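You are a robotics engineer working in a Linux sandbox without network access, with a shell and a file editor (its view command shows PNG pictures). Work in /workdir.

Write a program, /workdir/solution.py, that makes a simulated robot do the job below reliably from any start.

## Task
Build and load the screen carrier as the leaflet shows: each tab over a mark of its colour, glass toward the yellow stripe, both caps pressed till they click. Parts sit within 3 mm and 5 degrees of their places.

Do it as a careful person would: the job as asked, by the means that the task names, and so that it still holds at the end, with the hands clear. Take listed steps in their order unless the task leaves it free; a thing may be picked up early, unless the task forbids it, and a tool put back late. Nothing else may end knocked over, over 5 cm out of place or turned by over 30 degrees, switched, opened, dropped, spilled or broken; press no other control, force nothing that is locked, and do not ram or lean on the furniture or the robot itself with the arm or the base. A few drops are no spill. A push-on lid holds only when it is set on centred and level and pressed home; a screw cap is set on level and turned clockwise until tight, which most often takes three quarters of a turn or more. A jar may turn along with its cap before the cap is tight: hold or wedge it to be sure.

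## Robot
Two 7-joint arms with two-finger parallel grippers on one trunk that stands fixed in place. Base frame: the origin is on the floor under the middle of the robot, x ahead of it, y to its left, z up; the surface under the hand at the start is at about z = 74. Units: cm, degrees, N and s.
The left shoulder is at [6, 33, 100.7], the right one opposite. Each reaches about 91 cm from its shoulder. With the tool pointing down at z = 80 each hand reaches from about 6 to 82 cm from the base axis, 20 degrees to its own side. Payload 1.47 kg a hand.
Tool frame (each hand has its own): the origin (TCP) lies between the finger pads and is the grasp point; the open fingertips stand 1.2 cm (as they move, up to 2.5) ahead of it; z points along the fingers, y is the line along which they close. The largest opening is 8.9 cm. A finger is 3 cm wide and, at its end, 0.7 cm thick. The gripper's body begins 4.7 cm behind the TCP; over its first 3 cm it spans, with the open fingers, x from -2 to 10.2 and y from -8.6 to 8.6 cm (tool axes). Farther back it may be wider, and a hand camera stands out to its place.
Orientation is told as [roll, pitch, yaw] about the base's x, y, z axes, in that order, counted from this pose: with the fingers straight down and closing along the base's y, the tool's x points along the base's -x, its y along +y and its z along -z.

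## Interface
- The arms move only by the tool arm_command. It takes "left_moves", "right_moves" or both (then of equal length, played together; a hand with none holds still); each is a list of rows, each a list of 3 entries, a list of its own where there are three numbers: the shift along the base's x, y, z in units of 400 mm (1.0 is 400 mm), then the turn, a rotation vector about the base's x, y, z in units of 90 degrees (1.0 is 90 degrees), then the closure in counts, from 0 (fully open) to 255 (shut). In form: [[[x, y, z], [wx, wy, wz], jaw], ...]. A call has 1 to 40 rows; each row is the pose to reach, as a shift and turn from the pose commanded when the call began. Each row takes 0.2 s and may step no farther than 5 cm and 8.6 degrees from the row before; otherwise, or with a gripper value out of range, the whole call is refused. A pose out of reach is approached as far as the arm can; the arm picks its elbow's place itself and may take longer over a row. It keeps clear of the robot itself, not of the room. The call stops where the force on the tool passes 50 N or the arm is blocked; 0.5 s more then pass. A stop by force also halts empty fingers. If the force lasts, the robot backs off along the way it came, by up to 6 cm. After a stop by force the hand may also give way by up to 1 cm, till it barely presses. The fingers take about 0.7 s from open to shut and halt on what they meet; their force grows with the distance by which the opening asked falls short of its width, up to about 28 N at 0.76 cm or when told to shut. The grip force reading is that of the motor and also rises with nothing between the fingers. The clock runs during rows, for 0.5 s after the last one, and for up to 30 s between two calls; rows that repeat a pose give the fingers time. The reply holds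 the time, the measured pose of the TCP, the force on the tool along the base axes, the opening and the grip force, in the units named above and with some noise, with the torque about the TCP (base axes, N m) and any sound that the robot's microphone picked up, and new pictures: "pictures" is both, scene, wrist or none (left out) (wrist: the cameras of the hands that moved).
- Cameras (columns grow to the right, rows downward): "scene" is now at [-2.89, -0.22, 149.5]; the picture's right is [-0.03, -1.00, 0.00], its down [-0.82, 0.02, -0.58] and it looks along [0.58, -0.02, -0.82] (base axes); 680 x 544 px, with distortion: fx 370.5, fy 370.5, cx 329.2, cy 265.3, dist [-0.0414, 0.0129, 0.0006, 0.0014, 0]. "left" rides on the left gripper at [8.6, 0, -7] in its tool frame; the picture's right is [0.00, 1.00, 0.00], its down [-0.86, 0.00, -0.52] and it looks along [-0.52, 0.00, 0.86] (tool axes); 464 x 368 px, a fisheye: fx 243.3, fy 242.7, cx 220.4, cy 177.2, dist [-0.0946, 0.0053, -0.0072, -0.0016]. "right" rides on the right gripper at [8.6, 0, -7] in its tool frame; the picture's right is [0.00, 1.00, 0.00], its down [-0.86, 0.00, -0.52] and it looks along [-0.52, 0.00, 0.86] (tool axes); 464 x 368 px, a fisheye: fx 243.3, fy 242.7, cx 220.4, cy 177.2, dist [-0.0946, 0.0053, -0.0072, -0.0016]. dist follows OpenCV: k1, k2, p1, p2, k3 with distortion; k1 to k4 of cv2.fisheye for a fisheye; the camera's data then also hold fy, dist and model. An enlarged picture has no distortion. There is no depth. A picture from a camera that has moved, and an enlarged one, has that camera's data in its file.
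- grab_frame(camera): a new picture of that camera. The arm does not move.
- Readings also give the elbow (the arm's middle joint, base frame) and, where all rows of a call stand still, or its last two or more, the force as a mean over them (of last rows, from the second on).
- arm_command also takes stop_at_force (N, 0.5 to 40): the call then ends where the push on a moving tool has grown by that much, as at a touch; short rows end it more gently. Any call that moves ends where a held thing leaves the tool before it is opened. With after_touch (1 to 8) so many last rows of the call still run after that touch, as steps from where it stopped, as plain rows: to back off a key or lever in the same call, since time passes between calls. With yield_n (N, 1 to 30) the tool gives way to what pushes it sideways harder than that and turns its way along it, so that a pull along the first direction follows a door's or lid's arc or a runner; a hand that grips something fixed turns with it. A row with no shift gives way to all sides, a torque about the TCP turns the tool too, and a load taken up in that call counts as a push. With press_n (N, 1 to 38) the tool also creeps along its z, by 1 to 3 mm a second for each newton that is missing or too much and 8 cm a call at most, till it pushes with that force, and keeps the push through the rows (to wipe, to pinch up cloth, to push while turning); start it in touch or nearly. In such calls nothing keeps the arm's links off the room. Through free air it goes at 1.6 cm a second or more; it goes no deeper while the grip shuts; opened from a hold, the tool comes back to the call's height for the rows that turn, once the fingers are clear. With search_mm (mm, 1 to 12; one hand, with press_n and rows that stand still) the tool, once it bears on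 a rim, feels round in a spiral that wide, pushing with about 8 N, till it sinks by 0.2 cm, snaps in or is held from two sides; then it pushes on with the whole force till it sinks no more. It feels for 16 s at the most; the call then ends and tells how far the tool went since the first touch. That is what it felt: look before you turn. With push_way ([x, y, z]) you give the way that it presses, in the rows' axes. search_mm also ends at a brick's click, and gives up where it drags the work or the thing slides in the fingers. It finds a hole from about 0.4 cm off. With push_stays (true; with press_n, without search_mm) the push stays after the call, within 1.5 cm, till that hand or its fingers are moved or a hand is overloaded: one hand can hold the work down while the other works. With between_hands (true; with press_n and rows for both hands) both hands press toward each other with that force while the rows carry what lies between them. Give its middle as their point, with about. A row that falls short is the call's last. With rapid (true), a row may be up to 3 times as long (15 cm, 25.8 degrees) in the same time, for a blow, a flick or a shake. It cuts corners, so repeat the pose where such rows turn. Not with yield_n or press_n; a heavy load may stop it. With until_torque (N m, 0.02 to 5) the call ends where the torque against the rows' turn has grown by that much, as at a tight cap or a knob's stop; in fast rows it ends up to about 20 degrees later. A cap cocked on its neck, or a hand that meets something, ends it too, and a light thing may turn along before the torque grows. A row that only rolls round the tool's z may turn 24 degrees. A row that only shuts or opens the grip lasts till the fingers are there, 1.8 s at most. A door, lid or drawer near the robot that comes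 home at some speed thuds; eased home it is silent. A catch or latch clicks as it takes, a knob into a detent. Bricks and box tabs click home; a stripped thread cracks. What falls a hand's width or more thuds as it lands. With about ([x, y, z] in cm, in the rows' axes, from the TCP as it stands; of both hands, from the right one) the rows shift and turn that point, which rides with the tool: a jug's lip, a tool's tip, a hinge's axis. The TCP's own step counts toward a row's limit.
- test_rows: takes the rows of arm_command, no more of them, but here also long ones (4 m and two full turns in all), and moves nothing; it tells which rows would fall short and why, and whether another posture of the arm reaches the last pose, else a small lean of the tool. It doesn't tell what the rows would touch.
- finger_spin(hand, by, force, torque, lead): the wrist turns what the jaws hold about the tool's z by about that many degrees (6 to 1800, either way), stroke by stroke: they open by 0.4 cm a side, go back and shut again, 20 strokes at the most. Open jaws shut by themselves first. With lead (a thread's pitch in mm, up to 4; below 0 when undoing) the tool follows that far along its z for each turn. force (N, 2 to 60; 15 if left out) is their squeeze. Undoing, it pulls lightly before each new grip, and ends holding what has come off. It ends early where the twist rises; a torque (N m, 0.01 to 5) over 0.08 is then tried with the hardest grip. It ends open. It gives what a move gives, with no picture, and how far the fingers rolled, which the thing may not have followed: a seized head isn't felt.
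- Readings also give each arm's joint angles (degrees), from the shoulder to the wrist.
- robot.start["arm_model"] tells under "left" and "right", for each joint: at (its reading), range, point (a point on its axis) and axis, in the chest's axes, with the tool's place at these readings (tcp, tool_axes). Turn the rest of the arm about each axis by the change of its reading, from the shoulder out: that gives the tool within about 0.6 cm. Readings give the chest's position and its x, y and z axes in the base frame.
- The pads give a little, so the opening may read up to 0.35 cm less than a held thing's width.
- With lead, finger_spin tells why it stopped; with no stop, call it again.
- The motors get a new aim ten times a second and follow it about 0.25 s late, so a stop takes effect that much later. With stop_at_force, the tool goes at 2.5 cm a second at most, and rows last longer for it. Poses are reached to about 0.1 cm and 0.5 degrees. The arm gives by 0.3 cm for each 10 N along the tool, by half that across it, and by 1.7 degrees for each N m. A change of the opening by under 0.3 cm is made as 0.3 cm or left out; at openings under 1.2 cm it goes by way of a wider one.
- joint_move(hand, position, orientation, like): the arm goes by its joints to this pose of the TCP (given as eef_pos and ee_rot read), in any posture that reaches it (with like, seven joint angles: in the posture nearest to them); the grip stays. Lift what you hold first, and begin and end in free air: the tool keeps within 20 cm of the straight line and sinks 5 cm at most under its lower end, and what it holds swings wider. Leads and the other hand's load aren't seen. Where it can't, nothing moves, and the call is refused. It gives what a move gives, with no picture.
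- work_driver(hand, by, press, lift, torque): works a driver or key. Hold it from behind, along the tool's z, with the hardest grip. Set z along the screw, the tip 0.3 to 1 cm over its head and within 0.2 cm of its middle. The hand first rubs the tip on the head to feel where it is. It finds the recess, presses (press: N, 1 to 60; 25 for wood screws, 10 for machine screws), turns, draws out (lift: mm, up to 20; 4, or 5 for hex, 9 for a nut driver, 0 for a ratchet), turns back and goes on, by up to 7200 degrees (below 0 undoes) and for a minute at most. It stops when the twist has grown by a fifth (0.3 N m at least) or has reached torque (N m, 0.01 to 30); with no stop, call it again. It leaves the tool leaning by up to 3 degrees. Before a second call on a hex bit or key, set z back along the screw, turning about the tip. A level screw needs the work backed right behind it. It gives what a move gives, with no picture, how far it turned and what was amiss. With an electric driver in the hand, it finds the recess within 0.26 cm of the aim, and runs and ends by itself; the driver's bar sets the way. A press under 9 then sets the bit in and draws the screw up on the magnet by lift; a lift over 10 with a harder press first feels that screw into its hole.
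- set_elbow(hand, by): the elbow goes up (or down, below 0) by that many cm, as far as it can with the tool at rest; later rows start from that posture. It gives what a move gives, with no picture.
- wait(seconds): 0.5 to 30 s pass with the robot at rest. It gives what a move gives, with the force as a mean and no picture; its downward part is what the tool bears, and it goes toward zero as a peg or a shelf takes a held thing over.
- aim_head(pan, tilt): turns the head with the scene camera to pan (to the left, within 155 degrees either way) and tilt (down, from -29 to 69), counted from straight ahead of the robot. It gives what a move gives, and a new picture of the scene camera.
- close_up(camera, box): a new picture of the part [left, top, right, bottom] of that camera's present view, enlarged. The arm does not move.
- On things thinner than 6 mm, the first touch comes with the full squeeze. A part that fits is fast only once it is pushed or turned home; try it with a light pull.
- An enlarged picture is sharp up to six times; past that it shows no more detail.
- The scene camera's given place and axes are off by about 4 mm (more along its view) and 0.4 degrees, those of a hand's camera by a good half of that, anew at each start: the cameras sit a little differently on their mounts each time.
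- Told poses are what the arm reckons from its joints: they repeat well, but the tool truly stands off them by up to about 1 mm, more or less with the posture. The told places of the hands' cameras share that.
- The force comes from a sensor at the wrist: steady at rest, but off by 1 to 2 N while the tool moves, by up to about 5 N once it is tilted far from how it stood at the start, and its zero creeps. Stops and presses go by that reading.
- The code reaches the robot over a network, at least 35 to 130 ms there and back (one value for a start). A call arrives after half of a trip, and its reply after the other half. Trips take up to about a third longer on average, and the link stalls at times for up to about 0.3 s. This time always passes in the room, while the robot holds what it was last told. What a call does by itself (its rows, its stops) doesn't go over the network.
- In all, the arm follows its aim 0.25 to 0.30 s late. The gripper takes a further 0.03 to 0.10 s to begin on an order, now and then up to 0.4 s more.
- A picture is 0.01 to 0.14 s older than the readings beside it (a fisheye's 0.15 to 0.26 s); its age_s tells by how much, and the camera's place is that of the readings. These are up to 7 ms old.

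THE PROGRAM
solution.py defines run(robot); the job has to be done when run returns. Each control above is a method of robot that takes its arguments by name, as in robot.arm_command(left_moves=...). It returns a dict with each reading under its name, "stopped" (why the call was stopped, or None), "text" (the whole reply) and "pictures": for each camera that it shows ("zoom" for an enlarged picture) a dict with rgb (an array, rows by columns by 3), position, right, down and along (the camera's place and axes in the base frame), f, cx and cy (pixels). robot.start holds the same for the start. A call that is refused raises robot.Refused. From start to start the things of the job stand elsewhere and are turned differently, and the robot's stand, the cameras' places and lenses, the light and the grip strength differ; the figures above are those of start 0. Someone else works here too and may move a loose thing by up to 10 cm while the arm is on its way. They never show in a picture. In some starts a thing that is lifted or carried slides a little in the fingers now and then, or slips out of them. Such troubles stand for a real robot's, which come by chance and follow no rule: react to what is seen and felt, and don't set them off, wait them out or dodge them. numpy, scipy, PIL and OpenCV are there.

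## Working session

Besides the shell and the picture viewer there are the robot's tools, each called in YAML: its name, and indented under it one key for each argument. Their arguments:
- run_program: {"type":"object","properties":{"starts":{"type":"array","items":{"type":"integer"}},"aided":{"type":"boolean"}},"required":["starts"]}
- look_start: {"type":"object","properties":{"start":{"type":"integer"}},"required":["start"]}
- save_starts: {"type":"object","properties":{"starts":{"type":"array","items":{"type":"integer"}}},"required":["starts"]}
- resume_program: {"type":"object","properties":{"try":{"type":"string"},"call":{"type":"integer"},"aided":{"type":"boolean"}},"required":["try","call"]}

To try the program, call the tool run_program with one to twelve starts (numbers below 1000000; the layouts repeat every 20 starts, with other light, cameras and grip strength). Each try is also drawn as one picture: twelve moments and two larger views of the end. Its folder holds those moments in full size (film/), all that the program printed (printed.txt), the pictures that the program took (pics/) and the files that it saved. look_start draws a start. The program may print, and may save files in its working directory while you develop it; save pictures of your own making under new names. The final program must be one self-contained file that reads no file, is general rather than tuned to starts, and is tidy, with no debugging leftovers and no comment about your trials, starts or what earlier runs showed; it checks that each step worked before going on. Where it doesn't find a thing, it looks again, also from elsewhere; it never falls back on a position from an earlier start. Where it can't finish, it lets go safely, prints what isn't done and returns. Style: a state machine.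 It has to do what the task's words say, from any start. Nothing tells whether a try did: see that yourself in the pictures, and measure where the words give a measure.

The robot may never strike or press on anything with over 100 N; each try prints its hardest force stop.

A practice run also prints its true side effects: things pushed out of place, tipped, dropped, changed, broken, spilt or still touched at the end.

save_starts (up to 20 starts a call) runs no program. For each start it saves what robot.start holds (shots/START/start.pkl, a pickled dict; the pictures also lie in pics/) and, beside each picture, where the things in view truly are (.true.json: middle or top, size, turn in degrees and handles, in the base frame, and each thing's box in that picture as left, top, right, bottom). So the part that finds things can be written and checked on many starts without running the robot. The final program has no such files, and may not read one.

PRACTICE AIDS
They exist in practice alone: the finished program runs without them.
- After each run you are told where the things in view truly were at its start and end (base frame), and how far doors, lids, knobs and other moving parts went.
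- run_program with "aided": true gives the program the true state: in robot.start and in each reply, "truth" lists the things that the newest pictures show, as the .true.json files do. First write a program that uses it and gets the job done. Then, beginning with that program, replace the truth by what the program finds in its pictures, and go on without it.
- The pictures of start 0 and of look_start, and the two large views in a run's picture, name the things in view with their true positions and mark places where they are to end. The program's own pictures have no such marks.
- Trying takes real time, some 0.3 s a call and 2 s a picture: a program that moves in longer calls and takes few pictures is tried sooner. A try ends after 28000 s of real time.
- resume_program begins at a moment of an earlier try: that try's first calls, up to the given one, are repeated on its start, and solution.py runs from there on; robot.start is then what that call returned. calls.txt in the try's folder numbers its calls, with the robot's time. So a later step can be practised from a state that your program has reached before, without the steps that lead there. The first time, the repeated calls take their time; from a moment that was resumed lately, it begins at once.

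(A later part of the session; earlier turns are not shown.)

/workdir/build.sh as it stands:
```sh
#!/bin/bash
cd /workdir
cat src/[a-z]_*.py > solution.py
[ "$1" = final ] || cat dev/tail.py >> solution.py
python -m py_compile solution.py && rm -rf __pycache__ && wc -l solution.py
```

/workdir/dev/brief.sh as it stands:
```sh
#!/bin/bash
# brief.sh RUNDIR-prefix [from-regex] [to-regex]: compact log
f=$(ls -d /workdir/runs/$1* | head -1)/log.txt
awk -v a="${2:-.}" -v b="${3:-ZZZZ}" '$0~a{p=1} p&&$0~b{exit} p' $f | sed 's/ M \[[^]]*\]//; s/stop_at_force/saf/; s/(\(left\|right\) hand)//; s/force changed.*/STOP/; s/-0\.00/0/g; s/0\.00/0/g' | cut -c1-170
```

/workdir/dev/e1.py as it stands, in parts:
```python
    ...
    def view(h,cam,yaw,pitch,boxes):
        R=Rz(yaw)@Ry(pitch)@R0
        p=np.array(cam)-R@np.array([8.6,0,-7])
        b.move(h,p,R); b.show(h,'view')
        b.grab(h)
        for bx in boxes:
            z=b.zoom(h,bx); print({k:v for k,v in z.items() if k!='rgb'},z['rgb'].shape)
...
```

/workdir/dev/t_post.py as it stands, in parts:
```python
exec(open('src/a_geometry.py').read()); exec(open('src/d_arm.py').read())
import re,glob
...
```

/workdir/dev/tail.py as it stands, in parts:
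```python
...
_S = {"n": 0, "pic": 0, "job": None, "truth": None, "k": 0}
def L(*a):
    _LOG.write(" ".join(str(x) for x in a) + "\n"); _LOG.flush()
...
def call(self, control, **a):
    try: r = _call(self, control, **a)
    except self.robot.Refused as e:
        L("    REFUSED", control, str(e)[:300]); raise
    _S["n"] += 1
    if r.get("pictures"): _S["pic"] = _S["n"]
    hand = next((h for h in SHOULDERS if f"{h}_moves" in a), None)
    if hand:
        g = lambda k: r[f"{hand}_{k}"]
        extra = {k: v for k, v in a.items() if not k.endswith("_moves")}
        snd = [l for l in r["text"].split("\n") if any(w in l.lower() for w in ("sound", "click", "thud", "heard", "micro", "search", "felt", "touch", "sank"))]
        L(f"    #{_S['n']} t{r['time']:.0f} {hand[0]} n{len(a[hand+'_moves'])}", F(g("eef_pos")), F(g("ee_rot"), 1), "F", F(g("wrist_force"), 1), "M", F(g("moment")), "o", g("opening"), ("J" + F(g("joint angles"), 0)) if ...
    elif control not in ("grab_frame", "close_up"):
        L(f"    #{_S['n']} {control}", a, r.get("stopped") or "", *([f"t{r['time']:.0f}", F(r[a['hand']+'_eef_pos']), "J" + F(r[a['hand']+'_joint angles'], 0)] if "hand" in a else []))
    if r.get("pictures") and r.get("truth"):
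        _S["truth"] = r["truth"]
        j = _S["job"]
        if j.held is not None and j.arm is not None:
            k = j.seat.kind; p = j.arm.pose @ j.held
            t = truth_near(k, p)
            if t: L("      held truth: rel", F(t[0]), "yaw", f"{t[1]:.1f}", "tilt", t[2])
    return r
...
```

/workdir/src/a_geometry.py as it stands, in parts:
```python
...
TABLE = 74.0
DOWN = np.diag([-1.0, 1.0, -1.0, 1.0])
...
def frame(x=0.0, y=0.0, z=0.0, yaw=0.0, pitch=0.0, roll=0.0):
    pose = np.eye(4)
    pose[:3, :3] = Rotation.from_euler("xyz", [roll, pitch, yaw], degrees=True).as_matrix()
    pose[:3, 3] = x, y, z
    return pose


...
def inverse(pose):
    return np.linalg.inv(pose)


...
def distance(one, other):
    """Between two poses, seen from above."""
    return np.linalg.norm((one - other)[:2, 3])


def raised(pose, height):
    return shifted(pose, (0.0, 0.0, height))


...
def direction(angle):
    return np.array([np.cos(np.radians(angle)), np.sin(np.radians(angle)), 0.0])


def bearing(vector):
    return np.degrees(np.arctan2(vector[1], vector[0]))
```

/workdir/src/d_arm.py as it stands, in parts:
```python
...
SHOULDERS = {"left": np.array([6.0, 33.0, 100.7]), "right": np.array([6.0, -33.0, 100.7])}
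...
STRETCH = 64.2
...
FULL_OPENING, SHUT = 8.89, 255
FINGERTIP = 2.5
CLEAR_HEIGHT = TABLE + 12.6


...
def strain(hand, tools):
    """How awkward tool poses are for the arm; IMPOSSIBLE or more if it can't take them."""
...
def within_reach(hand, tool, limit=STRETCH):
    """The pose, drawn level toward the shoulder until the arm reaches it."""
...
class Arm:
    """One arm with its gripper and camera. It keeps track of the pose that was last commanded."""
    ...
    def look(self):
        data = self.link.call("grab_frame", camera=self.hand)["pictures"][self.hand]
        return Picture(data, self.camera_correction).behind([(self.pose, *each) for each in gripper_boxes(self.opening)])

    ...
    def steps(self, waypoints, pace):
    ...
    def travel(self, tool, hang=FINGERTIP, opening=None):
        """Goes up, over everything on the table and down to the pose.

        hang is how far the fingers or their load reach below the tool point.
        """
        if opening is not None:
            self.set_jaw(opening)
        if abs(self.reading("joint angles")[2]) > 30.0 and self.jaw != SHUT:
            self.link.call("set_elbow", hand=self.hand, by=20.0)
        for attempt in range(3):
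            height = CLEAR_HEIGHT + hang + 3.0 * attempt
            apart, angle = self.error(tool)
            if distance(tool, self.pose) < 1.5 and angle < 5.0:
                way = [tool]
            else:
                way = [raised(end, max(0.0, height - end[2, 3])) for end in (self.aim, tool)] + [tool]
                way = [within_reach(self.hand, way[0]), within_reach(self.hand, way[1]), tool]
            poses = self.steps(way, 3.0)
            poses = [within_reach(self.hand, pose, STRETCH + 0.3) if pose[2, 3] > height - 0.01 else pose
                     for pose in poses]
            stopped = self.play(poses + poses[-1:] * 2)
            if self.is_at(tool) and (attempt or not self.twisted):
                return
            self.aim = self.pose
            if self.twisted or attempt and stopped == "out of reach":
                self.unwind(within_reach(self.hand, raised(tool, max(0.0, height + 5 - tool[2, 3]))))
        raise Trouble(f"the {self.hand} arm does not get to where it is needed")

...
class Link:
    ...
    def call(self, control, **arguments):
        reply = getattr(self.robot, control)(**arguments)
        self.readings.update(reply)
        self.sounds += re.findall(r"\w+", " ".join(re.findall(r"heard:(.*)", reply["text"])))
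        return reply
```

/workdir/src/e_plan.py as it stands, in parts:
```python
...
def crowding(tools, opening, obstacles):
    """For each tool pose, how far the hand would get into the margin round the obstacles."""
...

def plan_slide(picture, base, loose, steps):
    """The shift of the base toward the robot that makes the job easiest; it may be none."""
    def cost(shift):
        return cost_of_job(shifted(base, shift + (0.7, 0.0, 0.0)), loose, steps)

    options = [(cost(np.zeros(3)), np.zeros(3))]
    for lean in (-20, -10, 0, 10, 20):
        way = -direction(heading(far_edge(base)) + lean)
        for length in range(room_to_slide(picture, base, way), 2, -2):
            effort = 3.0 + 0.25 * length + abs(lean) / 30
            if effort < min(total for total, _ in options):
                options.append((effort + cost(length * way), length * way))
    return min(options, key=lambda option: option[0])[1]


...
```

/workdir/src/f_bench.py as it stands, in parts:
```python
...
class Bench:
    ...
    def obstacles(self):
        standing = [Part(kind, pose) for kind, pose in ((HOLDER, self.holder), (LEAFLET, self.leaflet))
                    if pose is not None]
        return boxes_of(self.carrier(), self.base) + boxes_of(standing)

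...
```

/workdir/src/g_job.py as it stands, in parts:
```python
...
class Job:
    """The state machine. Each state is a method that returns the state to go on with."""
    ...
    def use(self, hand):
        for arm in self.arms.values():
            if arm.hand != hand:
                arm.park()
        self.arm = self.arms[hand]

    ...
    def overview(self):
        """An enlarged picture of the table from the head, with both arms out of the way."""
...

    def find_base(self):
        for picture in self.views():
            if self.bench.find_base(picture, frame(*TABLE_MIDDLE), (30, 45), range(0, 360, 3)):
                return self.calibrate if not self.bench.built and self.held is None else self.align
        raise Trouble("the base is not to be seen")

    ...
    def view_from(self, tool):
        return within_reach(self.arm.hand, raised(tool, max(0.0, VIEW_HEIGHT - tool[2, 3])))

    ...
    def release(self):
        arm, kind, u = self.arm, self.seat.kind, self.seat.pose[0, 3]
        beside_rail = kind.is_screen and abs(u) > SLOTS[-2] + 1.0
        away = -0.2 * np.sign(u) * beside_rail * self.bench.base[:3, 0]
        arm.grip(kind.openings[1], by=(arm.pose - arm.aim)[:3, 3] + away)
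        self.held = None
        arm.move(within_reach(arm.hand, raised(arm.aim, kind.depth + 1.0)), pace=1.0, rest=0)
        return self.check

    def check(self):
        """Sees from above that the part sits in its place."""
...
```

```bash
cd /workdir && dev/brief.sh 019_start10 "align side panel step 0" "choose cross rail step 3" | grep -v "search\|^grasp\|^choose\|plan\|^find" | cut -c1-175 | head -80; grep -h "set_elbow\|REFUSED\|joint_move" runs/019_start7/log.txt | cut -c1-150 | head -12; grep -h "^      short" runs/019_start*/log.txt | awk '{printf "%s ", $2}'
```

```text
align side panel step 0
    #55 t138 l n18 [57.99 10.07 82.26] [0.0 -0.2 -172.7] F [-0.1 -0.1 -1.6] o 1.12 J[28 28 -4 103 3 48 29]    
      held truth: rel [0.02 -0.04 0.01] yaw -0.3 tilt 0
      load moved [-0.02 0.01 0.05 -0.26 -0.05 0] truth [0.03 -0.05 -0.04] -0.0 tilt 0
      fit14 pic56 group sup 0.91 of 175 moved [-0.02 -0.05 0 0.02 0 0] at [58.94 1.77 74.00 7.37] 
insert side panel step 0
    #57 t139 l n2 [58.13 10.10 82.50] [0.2 1.8 -172.7] F [0.1 -0.1 -1.4] o 1.08     
    #58 t142 l n10 [57.88 9.97 80.49] [0.0 -0.1 -172.3] F [0.0 0.1 -0.1] o 1.08 J[28 30 -4 104 3 46 30]  {'saf': 10.0} row 10 : STOP
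      short 0.14
release side panel step 0
    #59 t143 l n2 [57.89 9.97 80.49] [0.0 -0.1 -172.3] F [0.0 0.3 0.2] o 2.05     
    #60 t145 l n5 [57.91 9.99 84.74] [0.0 0.0 -172.3] F [0.1 0.2 -0.4] o 2.05     
check side panel step 0
    #61 t146 l n4 [57.92 9.93 89.16] [0.0 -0.1 -172.3] F [-0.4 0.1 -0.3] o 2.05     
    #62 t148 l n2 [57.92 9.94 89.16] [0.0 -0.1 -172.3] F [-0.5 0.0 -0.3] o 8.89     
      fit15 pic63 group sup 0.95 of 277 moved [-0.04 -0.01 0 0.02 0 0] at [58.91 1.75 74.00 7.39] 
      panel sup 0.91 of 120 off [0.02 0.03] truth [-0.09 0.01 0.07] tilt 0
      fit16 pic63 side panel sup 0.98 of 120 moved [-0.03 0 0.11 0 -0.18 0] at [57.85 10 81.24 -172.71] truth [-0.06 0.01 -0.04] 0.7 tilt 0
    #64 t151 l n11 [69.83 25.51 89.18] [0.0 0.1 178.0] F [-0.1 -0.2 -0.2] o 8.89 J[11 38 -6 76 4 66 3]    
      fit17 pic65 side panel sup 0.99 of 120 moved [0.08 0.07 0 -0.36 0 0] at [70.22 25.53 81.10 178.64] truth [-0.07 -0.07 0] 0.4 tilt 1
    #66 t153 l n2 [69.83 25.48 89.17] [-0.1 0.1 177.9] F [0.0 0.0 -0.2] o 2.29     
    #67 t154 l n4 [70.25 25.48 84.51] [-0.1 0.0 178.7] F [-0.4 -0.3 0.2] o 2.29     
    #68 t155 l n1 [70.23 25.47 84.66] [-0.1 0.0 178.7] F [-0.1 0.1 0.1] o 2.29     
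    #69 t157 l n9 [70.26 25.48 80.49] [-0.1 0.0 178.7] F [0.2 -0.3 0.2] o 2.29   {'saf': 6.0}  
    #70 t158 l n2 [70.27 25.57 80.49] [-0.2 0.0 178.7] F [-0.6 1.6 2.1] o 1.08     
    #71 t160 l n3 [70.26 25.47 82.48] [0.0 0.0 178.7] F [0.0 0.0 -1.3] o 1.08     
align side panel step 1
    #72 t165 l n25 [60.49 -5.12 92.64] [0.1 -0.2 15.1] F [-0.1 0.4 -1.5] o 1.08 J[20 46 26 61 -19 77 -121]    
    #73 t167 l n7 [59.96 -6.54 82.46] [0.0 -0.1 7.6] F [-0.2 0.2 -1.1] o 1.08     
      held truth: rel [-0.12 -0.05 0.03] yaw 0.4 tilt 0
      load moved [-0.15 0 0.03 -0.30 0.07 0] truth [0.04 -0.05 0] 0.7 tilt 0
      fit18 pic74 group sup 0.98 of 183 moved [0.07 0.03 0 -0.04 0 0] at [58.97 1.79 74.00 7.35] 
insert side panel step 1
    #75 t168 l n2 [59.98 -6.52 82.77] [-0.2 1.9 7.5] F [-0.2 -0.1 -0.9] o 1.08     
    #76 t169 l n1 [59.99 -6.50 82.61] [-0.2 1.9 7.6] F [-0.2 0.0 -1.3] o 1.08     
    #77 t172 l n10 [60.22 -6.51 80.59] [0.1 0.0 7.7] F [-2.5 1.6 4.8] o 1.08 J[20 53 26 68 -23 63 -125]  {'saf': 10.0}  
      short 0.10
release side panel step 1
    #78 t173 l n2 [60.28 -6.46 80.59] [0.1 0.0 7.7] F [-0.1 0.2 -0.1] o 2.05     
    #79 t174 l n5 [60.18 -6.55 84.72] [0.1 0.1 7.6] F [-0.1 -0.2 -0.2] o 2.05     
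check side panel step 1
    #80 t176 l n4 [60.24 -6.56 89.12] [0.1 0.0 7.7] F [0.0 0.0 0.0] o 2.05     
    #81 t177 l n2 [60.24 -6.56 89.11] [0.1 0.0 7.7] F [0.2 0.0 0.0] o 8.89     
      fit19 pic82 group sup 0.95 of 255 moved [0.01 -0.02 0 0.01 0 0] at [58.99 1.77 74.00 7.35] 
      panel sup 0.88 of 120 off [0.09 0.59] truth [0.09 -0.30 0.07] tilt 6
      fit20 pic82 side panel sup 0.87 of 120 moved [-0.01 0 0.02 0 -0.08 0] at [60.06 -5.91 81.15 7.37] truth [0.09 -0.30 0.05] 0.6 tilt 6
    #83 t183 l n22 [70.36 20.86 89.19] [0.3 0.0 170.2] F [0.1 -0.5 0.4] o 8.89 J[14 41 -5 71 4 68 -1]    
    #84 t184 l n4 [70.77 22.15 89.16] [0.2 0.0 178.0] F [0.0 -0.1 0.0] o 8.89     
      fit21 pic85 cross rail sup 0.94 of 114 moved [0.30 0.02 0 -0.60 0 0] at [70.20 22.08 78.00 178.40] truth [0 -0.02 0] 0.6 tilt 0
    #86 t186 l n2 [70.78 22.15 89.17] [0.2 0.0 178.0] F [0.2 -0.1 0.1] o 2.2     
    #87 t187 l n5 [71.22 22.05 81.43] [0.2 -0.1 178.5] F [-0.3 0.3 0.1] o 2.2     
    #88 t189 l n7 [71.26 22.04 78.25] [0.2 0.0 178.5] F [-0.1 -0.3 0.5] o 2.2   {'saf': 6.0}  
    #89 t191 l n2 [71.25 22.06 78.27] [0.2 -0.1 178.5] F [0.0 0.6 0.3] o 0.79     
    #90 t192 l n3 [71.22 22.04 80.34] [0.2 0.0 178.5] F [-0.4 0.3 0.0] o 0.79     
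align cross rail step 2
    #91 t196 l n20 [68.19 3.95 90.78] [-0.2 -0.1 -82.7] F [-0.3 0.1 -0.6] o 0.79 J[34 52 -20 52 16 79 116]    
      held truth: rel [0.10 0 -2.11] yaw -0.3 tilt 0
      load moved [0.15 0.01 -1.06 0.04 4.85 0] truth [0.10 -0.01 -1.04] -0.4 tilt 0
      fit22 pic92 group sup 0.89 of 241 moved [-0.07 0.08 0 0.07 0 0] at [58.91 1.84 74.00 7.42] 
      panel sup 0.90 of 59 off [0.01 0.07] truth [-0.07 0.05 0.07] tilt 0
      panel sup 1.00 of 64 off [0.05 0.49] truth [0.19 -0.28 0.07] tilt 6
insert cross rail step 2
    #93 t198 l n4 [68.14 4.02 87.16] [0.0 1.1 -82.7] F [-0.1 0.3 -0.7] o 0.79     
    #94 t201 l n11 [68.25 3.72 85.68] [0.2 4.6 -82.7] F [0.1 0.0 0.1] o 0.79 J[36 57 -21 50 14 77 118]  {'saf': 10.0} row 11 : STOP
    #95 t202 l n3 [68.12 3.80 87.40] [0.1 4.8 -82.8] F [-0.3 0.5 -0.9] o 0.79     
!! AGAIN the cross rail does not go in
      short 0.97
align cross rail step 2
    #96 t204 l n4 [68.04 3.94 92.13] [0.2 4.8 -82.8] F [-0.3 0.0 -0.8] o 0.79     
      held truth: rel [-0.05 0.05 -1.02] yaw -0.2 tilt 0
      load moved [-0.05 0.01 -0.49 0 1.78 0] truth [0.04 0.03 -0.53] -0.2 tilt 0
      fit23 pic97 group sup 0.90 of 237 moved [0.02 -0.05 0 0 0 0] at [58.94 1.79 74.00 7.42] 
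      panel sup 0.94 of 65 off [-0.01 0.07] truth [-0.02 0 0.07] tilt 0
      panel sup 0.96 of 53 off [-0.08 -0.07] truth [0.16 0.05 0.07] tilt 0
insert cross rail step 2
    #98 t205 l n4 [68.16 4.13 87.91] [-0.1 3.1 -82.8] F [-0.3 -0.3 -0.7] o 0.79     
    #99 t206 l n1 [68.19 4.01 87.70] [-0.1 3.1 -82.8] F [0.0 0.2 -0.8] o 0.79     
    #100 t209 l n9 [68.25 3.70 85.70] [0.1 6.3 -82.7] F [-0.3 0.2 0.9] o 0.79   {'saf': 10.0} row 9 : STOP
      short 0.48
release cross rail step 2
    #1 set_elbow {'hand': 'left', 'by': 20.0}  t1 [46.48 17.50 100.21] J[49 -9 -27 120 -4 68 -155]
    #4 set_elbow {'hand': 'right', 'by': 20.0}  t10 [41.86 -19.72 106.08] J[64 -24 -35 120 -14 80 -147]
    #18 set_elbow {'hand': 'right', 'by': 20.0}  t39 [35.97 -56.99 102.00] J[-24 -19 -13 127 -4 72 5]
    #23 set_elbow {'hand': 'right', 'by': 20.0}  t51 [58.04 7.33 89.20] J[28 43 16 69 -12 70 6]
    #34 set_elbow {'hand': 'right', 'by': 20.0}  t75 [55.49 -11.20 89.22] J[10 18 16 107 -6 56 120]
    #42 set_elbow {'hand': 'left', 'by': 20.0}  t92 [36.04 56.95 102.01] J[-0 -22 -33 126 -13 73 13]
    #121 set_elbow {'hand': 'right', 'by': 20.0}  t224 [59.98 16.22 86.89] J[41 50 9 65 -26 55 61]
    #142 set_elbow {'hand': 'left', 'by': 20.0}  t263 [35.99 56.99 102.02] J[0 -22 -34 126 -12 73 12]
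    #180 set_elbow {'hand': 'right', 'by': 20.0}  t336 [54.00 -11.30 89.22] J[44 16 -22 111 7 54 111]
    #227 set_elbow {'hand': 'left', 'by': 20.0}  t420 [36.01 56.98 102.02] J[-1 -22 -32 126 -12 73 12]
    #242 set_elbow {'hand': 'left', 'by': 20.0}  t443 [36.02 56.96 101.93] J[-24 -18 -13 126 -4 72 5]
    #261 set_elbow {'hand': 'right', 'by': 20.0}  t475 [35.99 -56.97 102.00] J[-0 -22 -33 126 -12 73 12]
0.14 0.10 0.97 0.48 0.40 0.01 -0.02 0.00 0.01 -0.02 0.00 0.02 0.09 0.08 0.05 0.10 0.09 0.05 0.15 -0.02 -0.03 -0.01 -0.03 -0.03 -0.00 0.02 0.02 0.02 0.06 0.14 0.18 0.10 0.07 -0.01 -0.01 -0.01 -0.05 0.02 -0.01 -0.02 0.04 0.06 -0.01 
```

```bash
cd /workdir && python - <<'E'
def sub(p,a,b):
    s=open(p).read(); assert s.count(a)==1,(p,a,s.count(a)); open(p,'w').write(s.replace(a,b))
sub('src/d_arm.py','[2]) > 30.0 and self.jaw','[2]) > 40.0 and self.jaw')
sub('src/d_arm.py','''FINGERTIP = 2.5
''','''FINGERTIP = 2.5
CAMERA = np.array([8.6, 0.0, -7.0])
''')
sub('src/e_plan.py','''def plan_slide(''','''def plan_view(hand, eye, place, now, obstacles):
    """The easiest tool pose that has the hand's camera near the eye and the place well in view."""
    out = bearing(place - SHOULDERS[hand])
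    tools = np.array([frame(*(eye - back * direction(out)), out, -tilt, side) @ frame(yaw=roll) @ DOWN @ frame(*-CAMERA)
                      for back in (0, 4, 8, 12, 16) for tilt in (0, 15, 30) for side in (-15, 0, 15)
                      for roll in range(60, 301, 30)])
    x, y, z = ((inverse(tools) @ [*place, 1.0])[:, :3] - CAMERA).T
    askew = (np.degrees(np.arctan2(x, z)) + 17.0) ** 2 / 100 + np.degrees(np.arctan2(y, z)) ** 2 / 600
    moved = np.linalg.norm(tools[:, :3, :3] @ CAMERA + tools[:, :3, 3] - eye, axis=1)
    turned = Rotation.from_matrix(tools[:, :3, :3] @ now[:3, :3].T).magnitude()
    costs = strain(hand, tools) + askew + 0.25 * moved + 0.3 * turned + 10 * crowding(tools, FULL_OPENING, obstacles) ** 2
    return tools[costs.argmin()]


def plan_slide(''')
sub('src/g_job.py','''        self.held = None
        self.arm.travel(self.view_from(self.arm.aim), opening=FULL_OPENING)
        self.arm.look()
        self.overview()
''','''        self.last_seen, self.held = self.arm.pose @ self.held, None
        self.pictures = self.look_round(self.last_seen[:3, 3])
        self.head = self.overview()
''')
sub('src/g_job.py','''    def find_base(self):''','''    def look_round(self, place):
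        """Pictures of a place on the table from four sides."""
        place = np.array([*place[:2], TABLE + 3.0])
        self.use(min(SHOULDERS, key=lambda hand: np.linalg.norm(SHOULDERS[hand] - place)))
        arm, pictures = self.arm, []
        for side in (45, 135, 225, 315):
            eye = place + 15.0 * direction(bearing(place - SHOULDERS[arm.hand]) + side) + (0.0, 0.0, 25.0)
            arm.travel(plan_view(arm.hand, eye, place, arm.pose, self.bench.obstacles()), 6.0, FULL_OPENING)
            pictures.append(arm.look())
        return pictures

    def find_base(self):''')
E
cat >> dev/tail.py <<'E'


# ---- injected drops
DROP_STEPS = lambda rng: [int(rng.choice([4, 5, 6, 7, 8, 9, 10]))]
_travel, _init = Arm.travel, Job.__init__
def init(self, robot):
    _init(self, robot)
    _S["rng"] = np.random.default_rng(int(abs(sum(robot.start["left_eef_pos"]) * 1000 + sum(robot.start["right_eef_pos"]) * 37)) + int(robot.start["pictures"]["scene"]["rgb"][::9, ::9].sum()))
    _S["drops"] = list(DROP_STEPS(_S["rng"])); L("drops", _S["drops"])
Job.__init__ = init
def travel(self, tool, hang=FINGERTIP, opening=None):
    j = _S["job"]
    if j is not None and j.held is not None and self is j.arm and self.jaw == SHUT and len(j.bench.built) in _S["drops"] and distance(tool, self.pose) > 5:
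        _S["drops"].remove(len(j.bench.built))
        height = CLEAR_HEIGHT + hang
        way = [within_reach(self.hand, raised(end, max(0.0, height - end[2, 3]))) for end in (self.aim, tool)] + [tool]
        poses = [within_reach(self.hand, p, STRETCH + 0.3) for p in self.steps(way, 3.0)]
        k = int(_S["rng"].integers(3, max(4, min(len(poses) - 2, 22))))
        rows = []
        for i, p in enumerate(poses[:k + 2]):
            turn = Rotation.from_matrix(p[:3, :3] @ self.aim[:3, :3].T).as_rotvec(degrees=True)
            rows.append([((p[:3, 3] - self.aim[:3, 3]) / 40).tolist(), (turn / 90).tolist(), SHUT if i < k else int(255 * (1 - (self.opening + 1.0) / 8.89))])
        L("INJECT drop at row", k, "of", len(poses)); print("inject", len(j.bench.built), k, len(poses))
        self.link.call("arm_command", **{f"{self.hand}_moves": rows})
        self.jaw, self.aim = rows[-1][2], self.pose
        raise Dropped
    return _travel(self, tool, hang, opening)
Arm.travel = travel
def _plain(p): return dict(rgb=p.rgb.astype(np.uint8), focal=p.focal, centre=p.centre, fisheye=p.fisheye, pose=p.pose, blockers=list(p.blockers))
def dump_case(j, pictures, head=None):
    b = j.bench; P = lambda parts: [(p.kind.name, p.pose) for p in parts]
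    _S["case"] = _S.get("case", 0) + 1
    _pickle.dump(dict(pictures=[_plain(p) for p in pictures], head=head and _plain(head), base=b.base, holder=b.holder, leaflet=b.leaflet, built=P(b.built), todo=P(b.todo),
                      loose=P([p for p in b.loose if p is not j.part]), part=P([j.part])[0], seat=P([j.seat])[0], last_seen=j.last_seen, truth=dict(_S["all"])), open(f"case{_S['case']}.pkl", "wb"))
_give_up = Job.give_up
def give_up(self, trouble):
    if hasattr(self, "pictures"): dump_case(self, self.pictures, self.head)
    L("GIVE UP", trouble)
    return _give_up(self, trouble)
Job.give_up = give_up
E
python - <<'E'
p='/workdir/dev/tail.py'; s=open(p).read()
s=s.replace('''        _S["truth"] = r["truth"]
''','''        _S["truth"] = r["truth"]; _S.setdefault("all", {})[_S["n"]] = r["truth"]
''')
s=s.replace("DROP_STEPS = lambda rng: [int(rng.choice([4, 5, 6, 7, 8, 9, 10]))]","DROP_STEPS = lambda rng: [int(rng.choice([0, 1, 2, 3]))]")
open(p,'w').write(s)
E
./build.sh
```

```text
1690 solution.py
```

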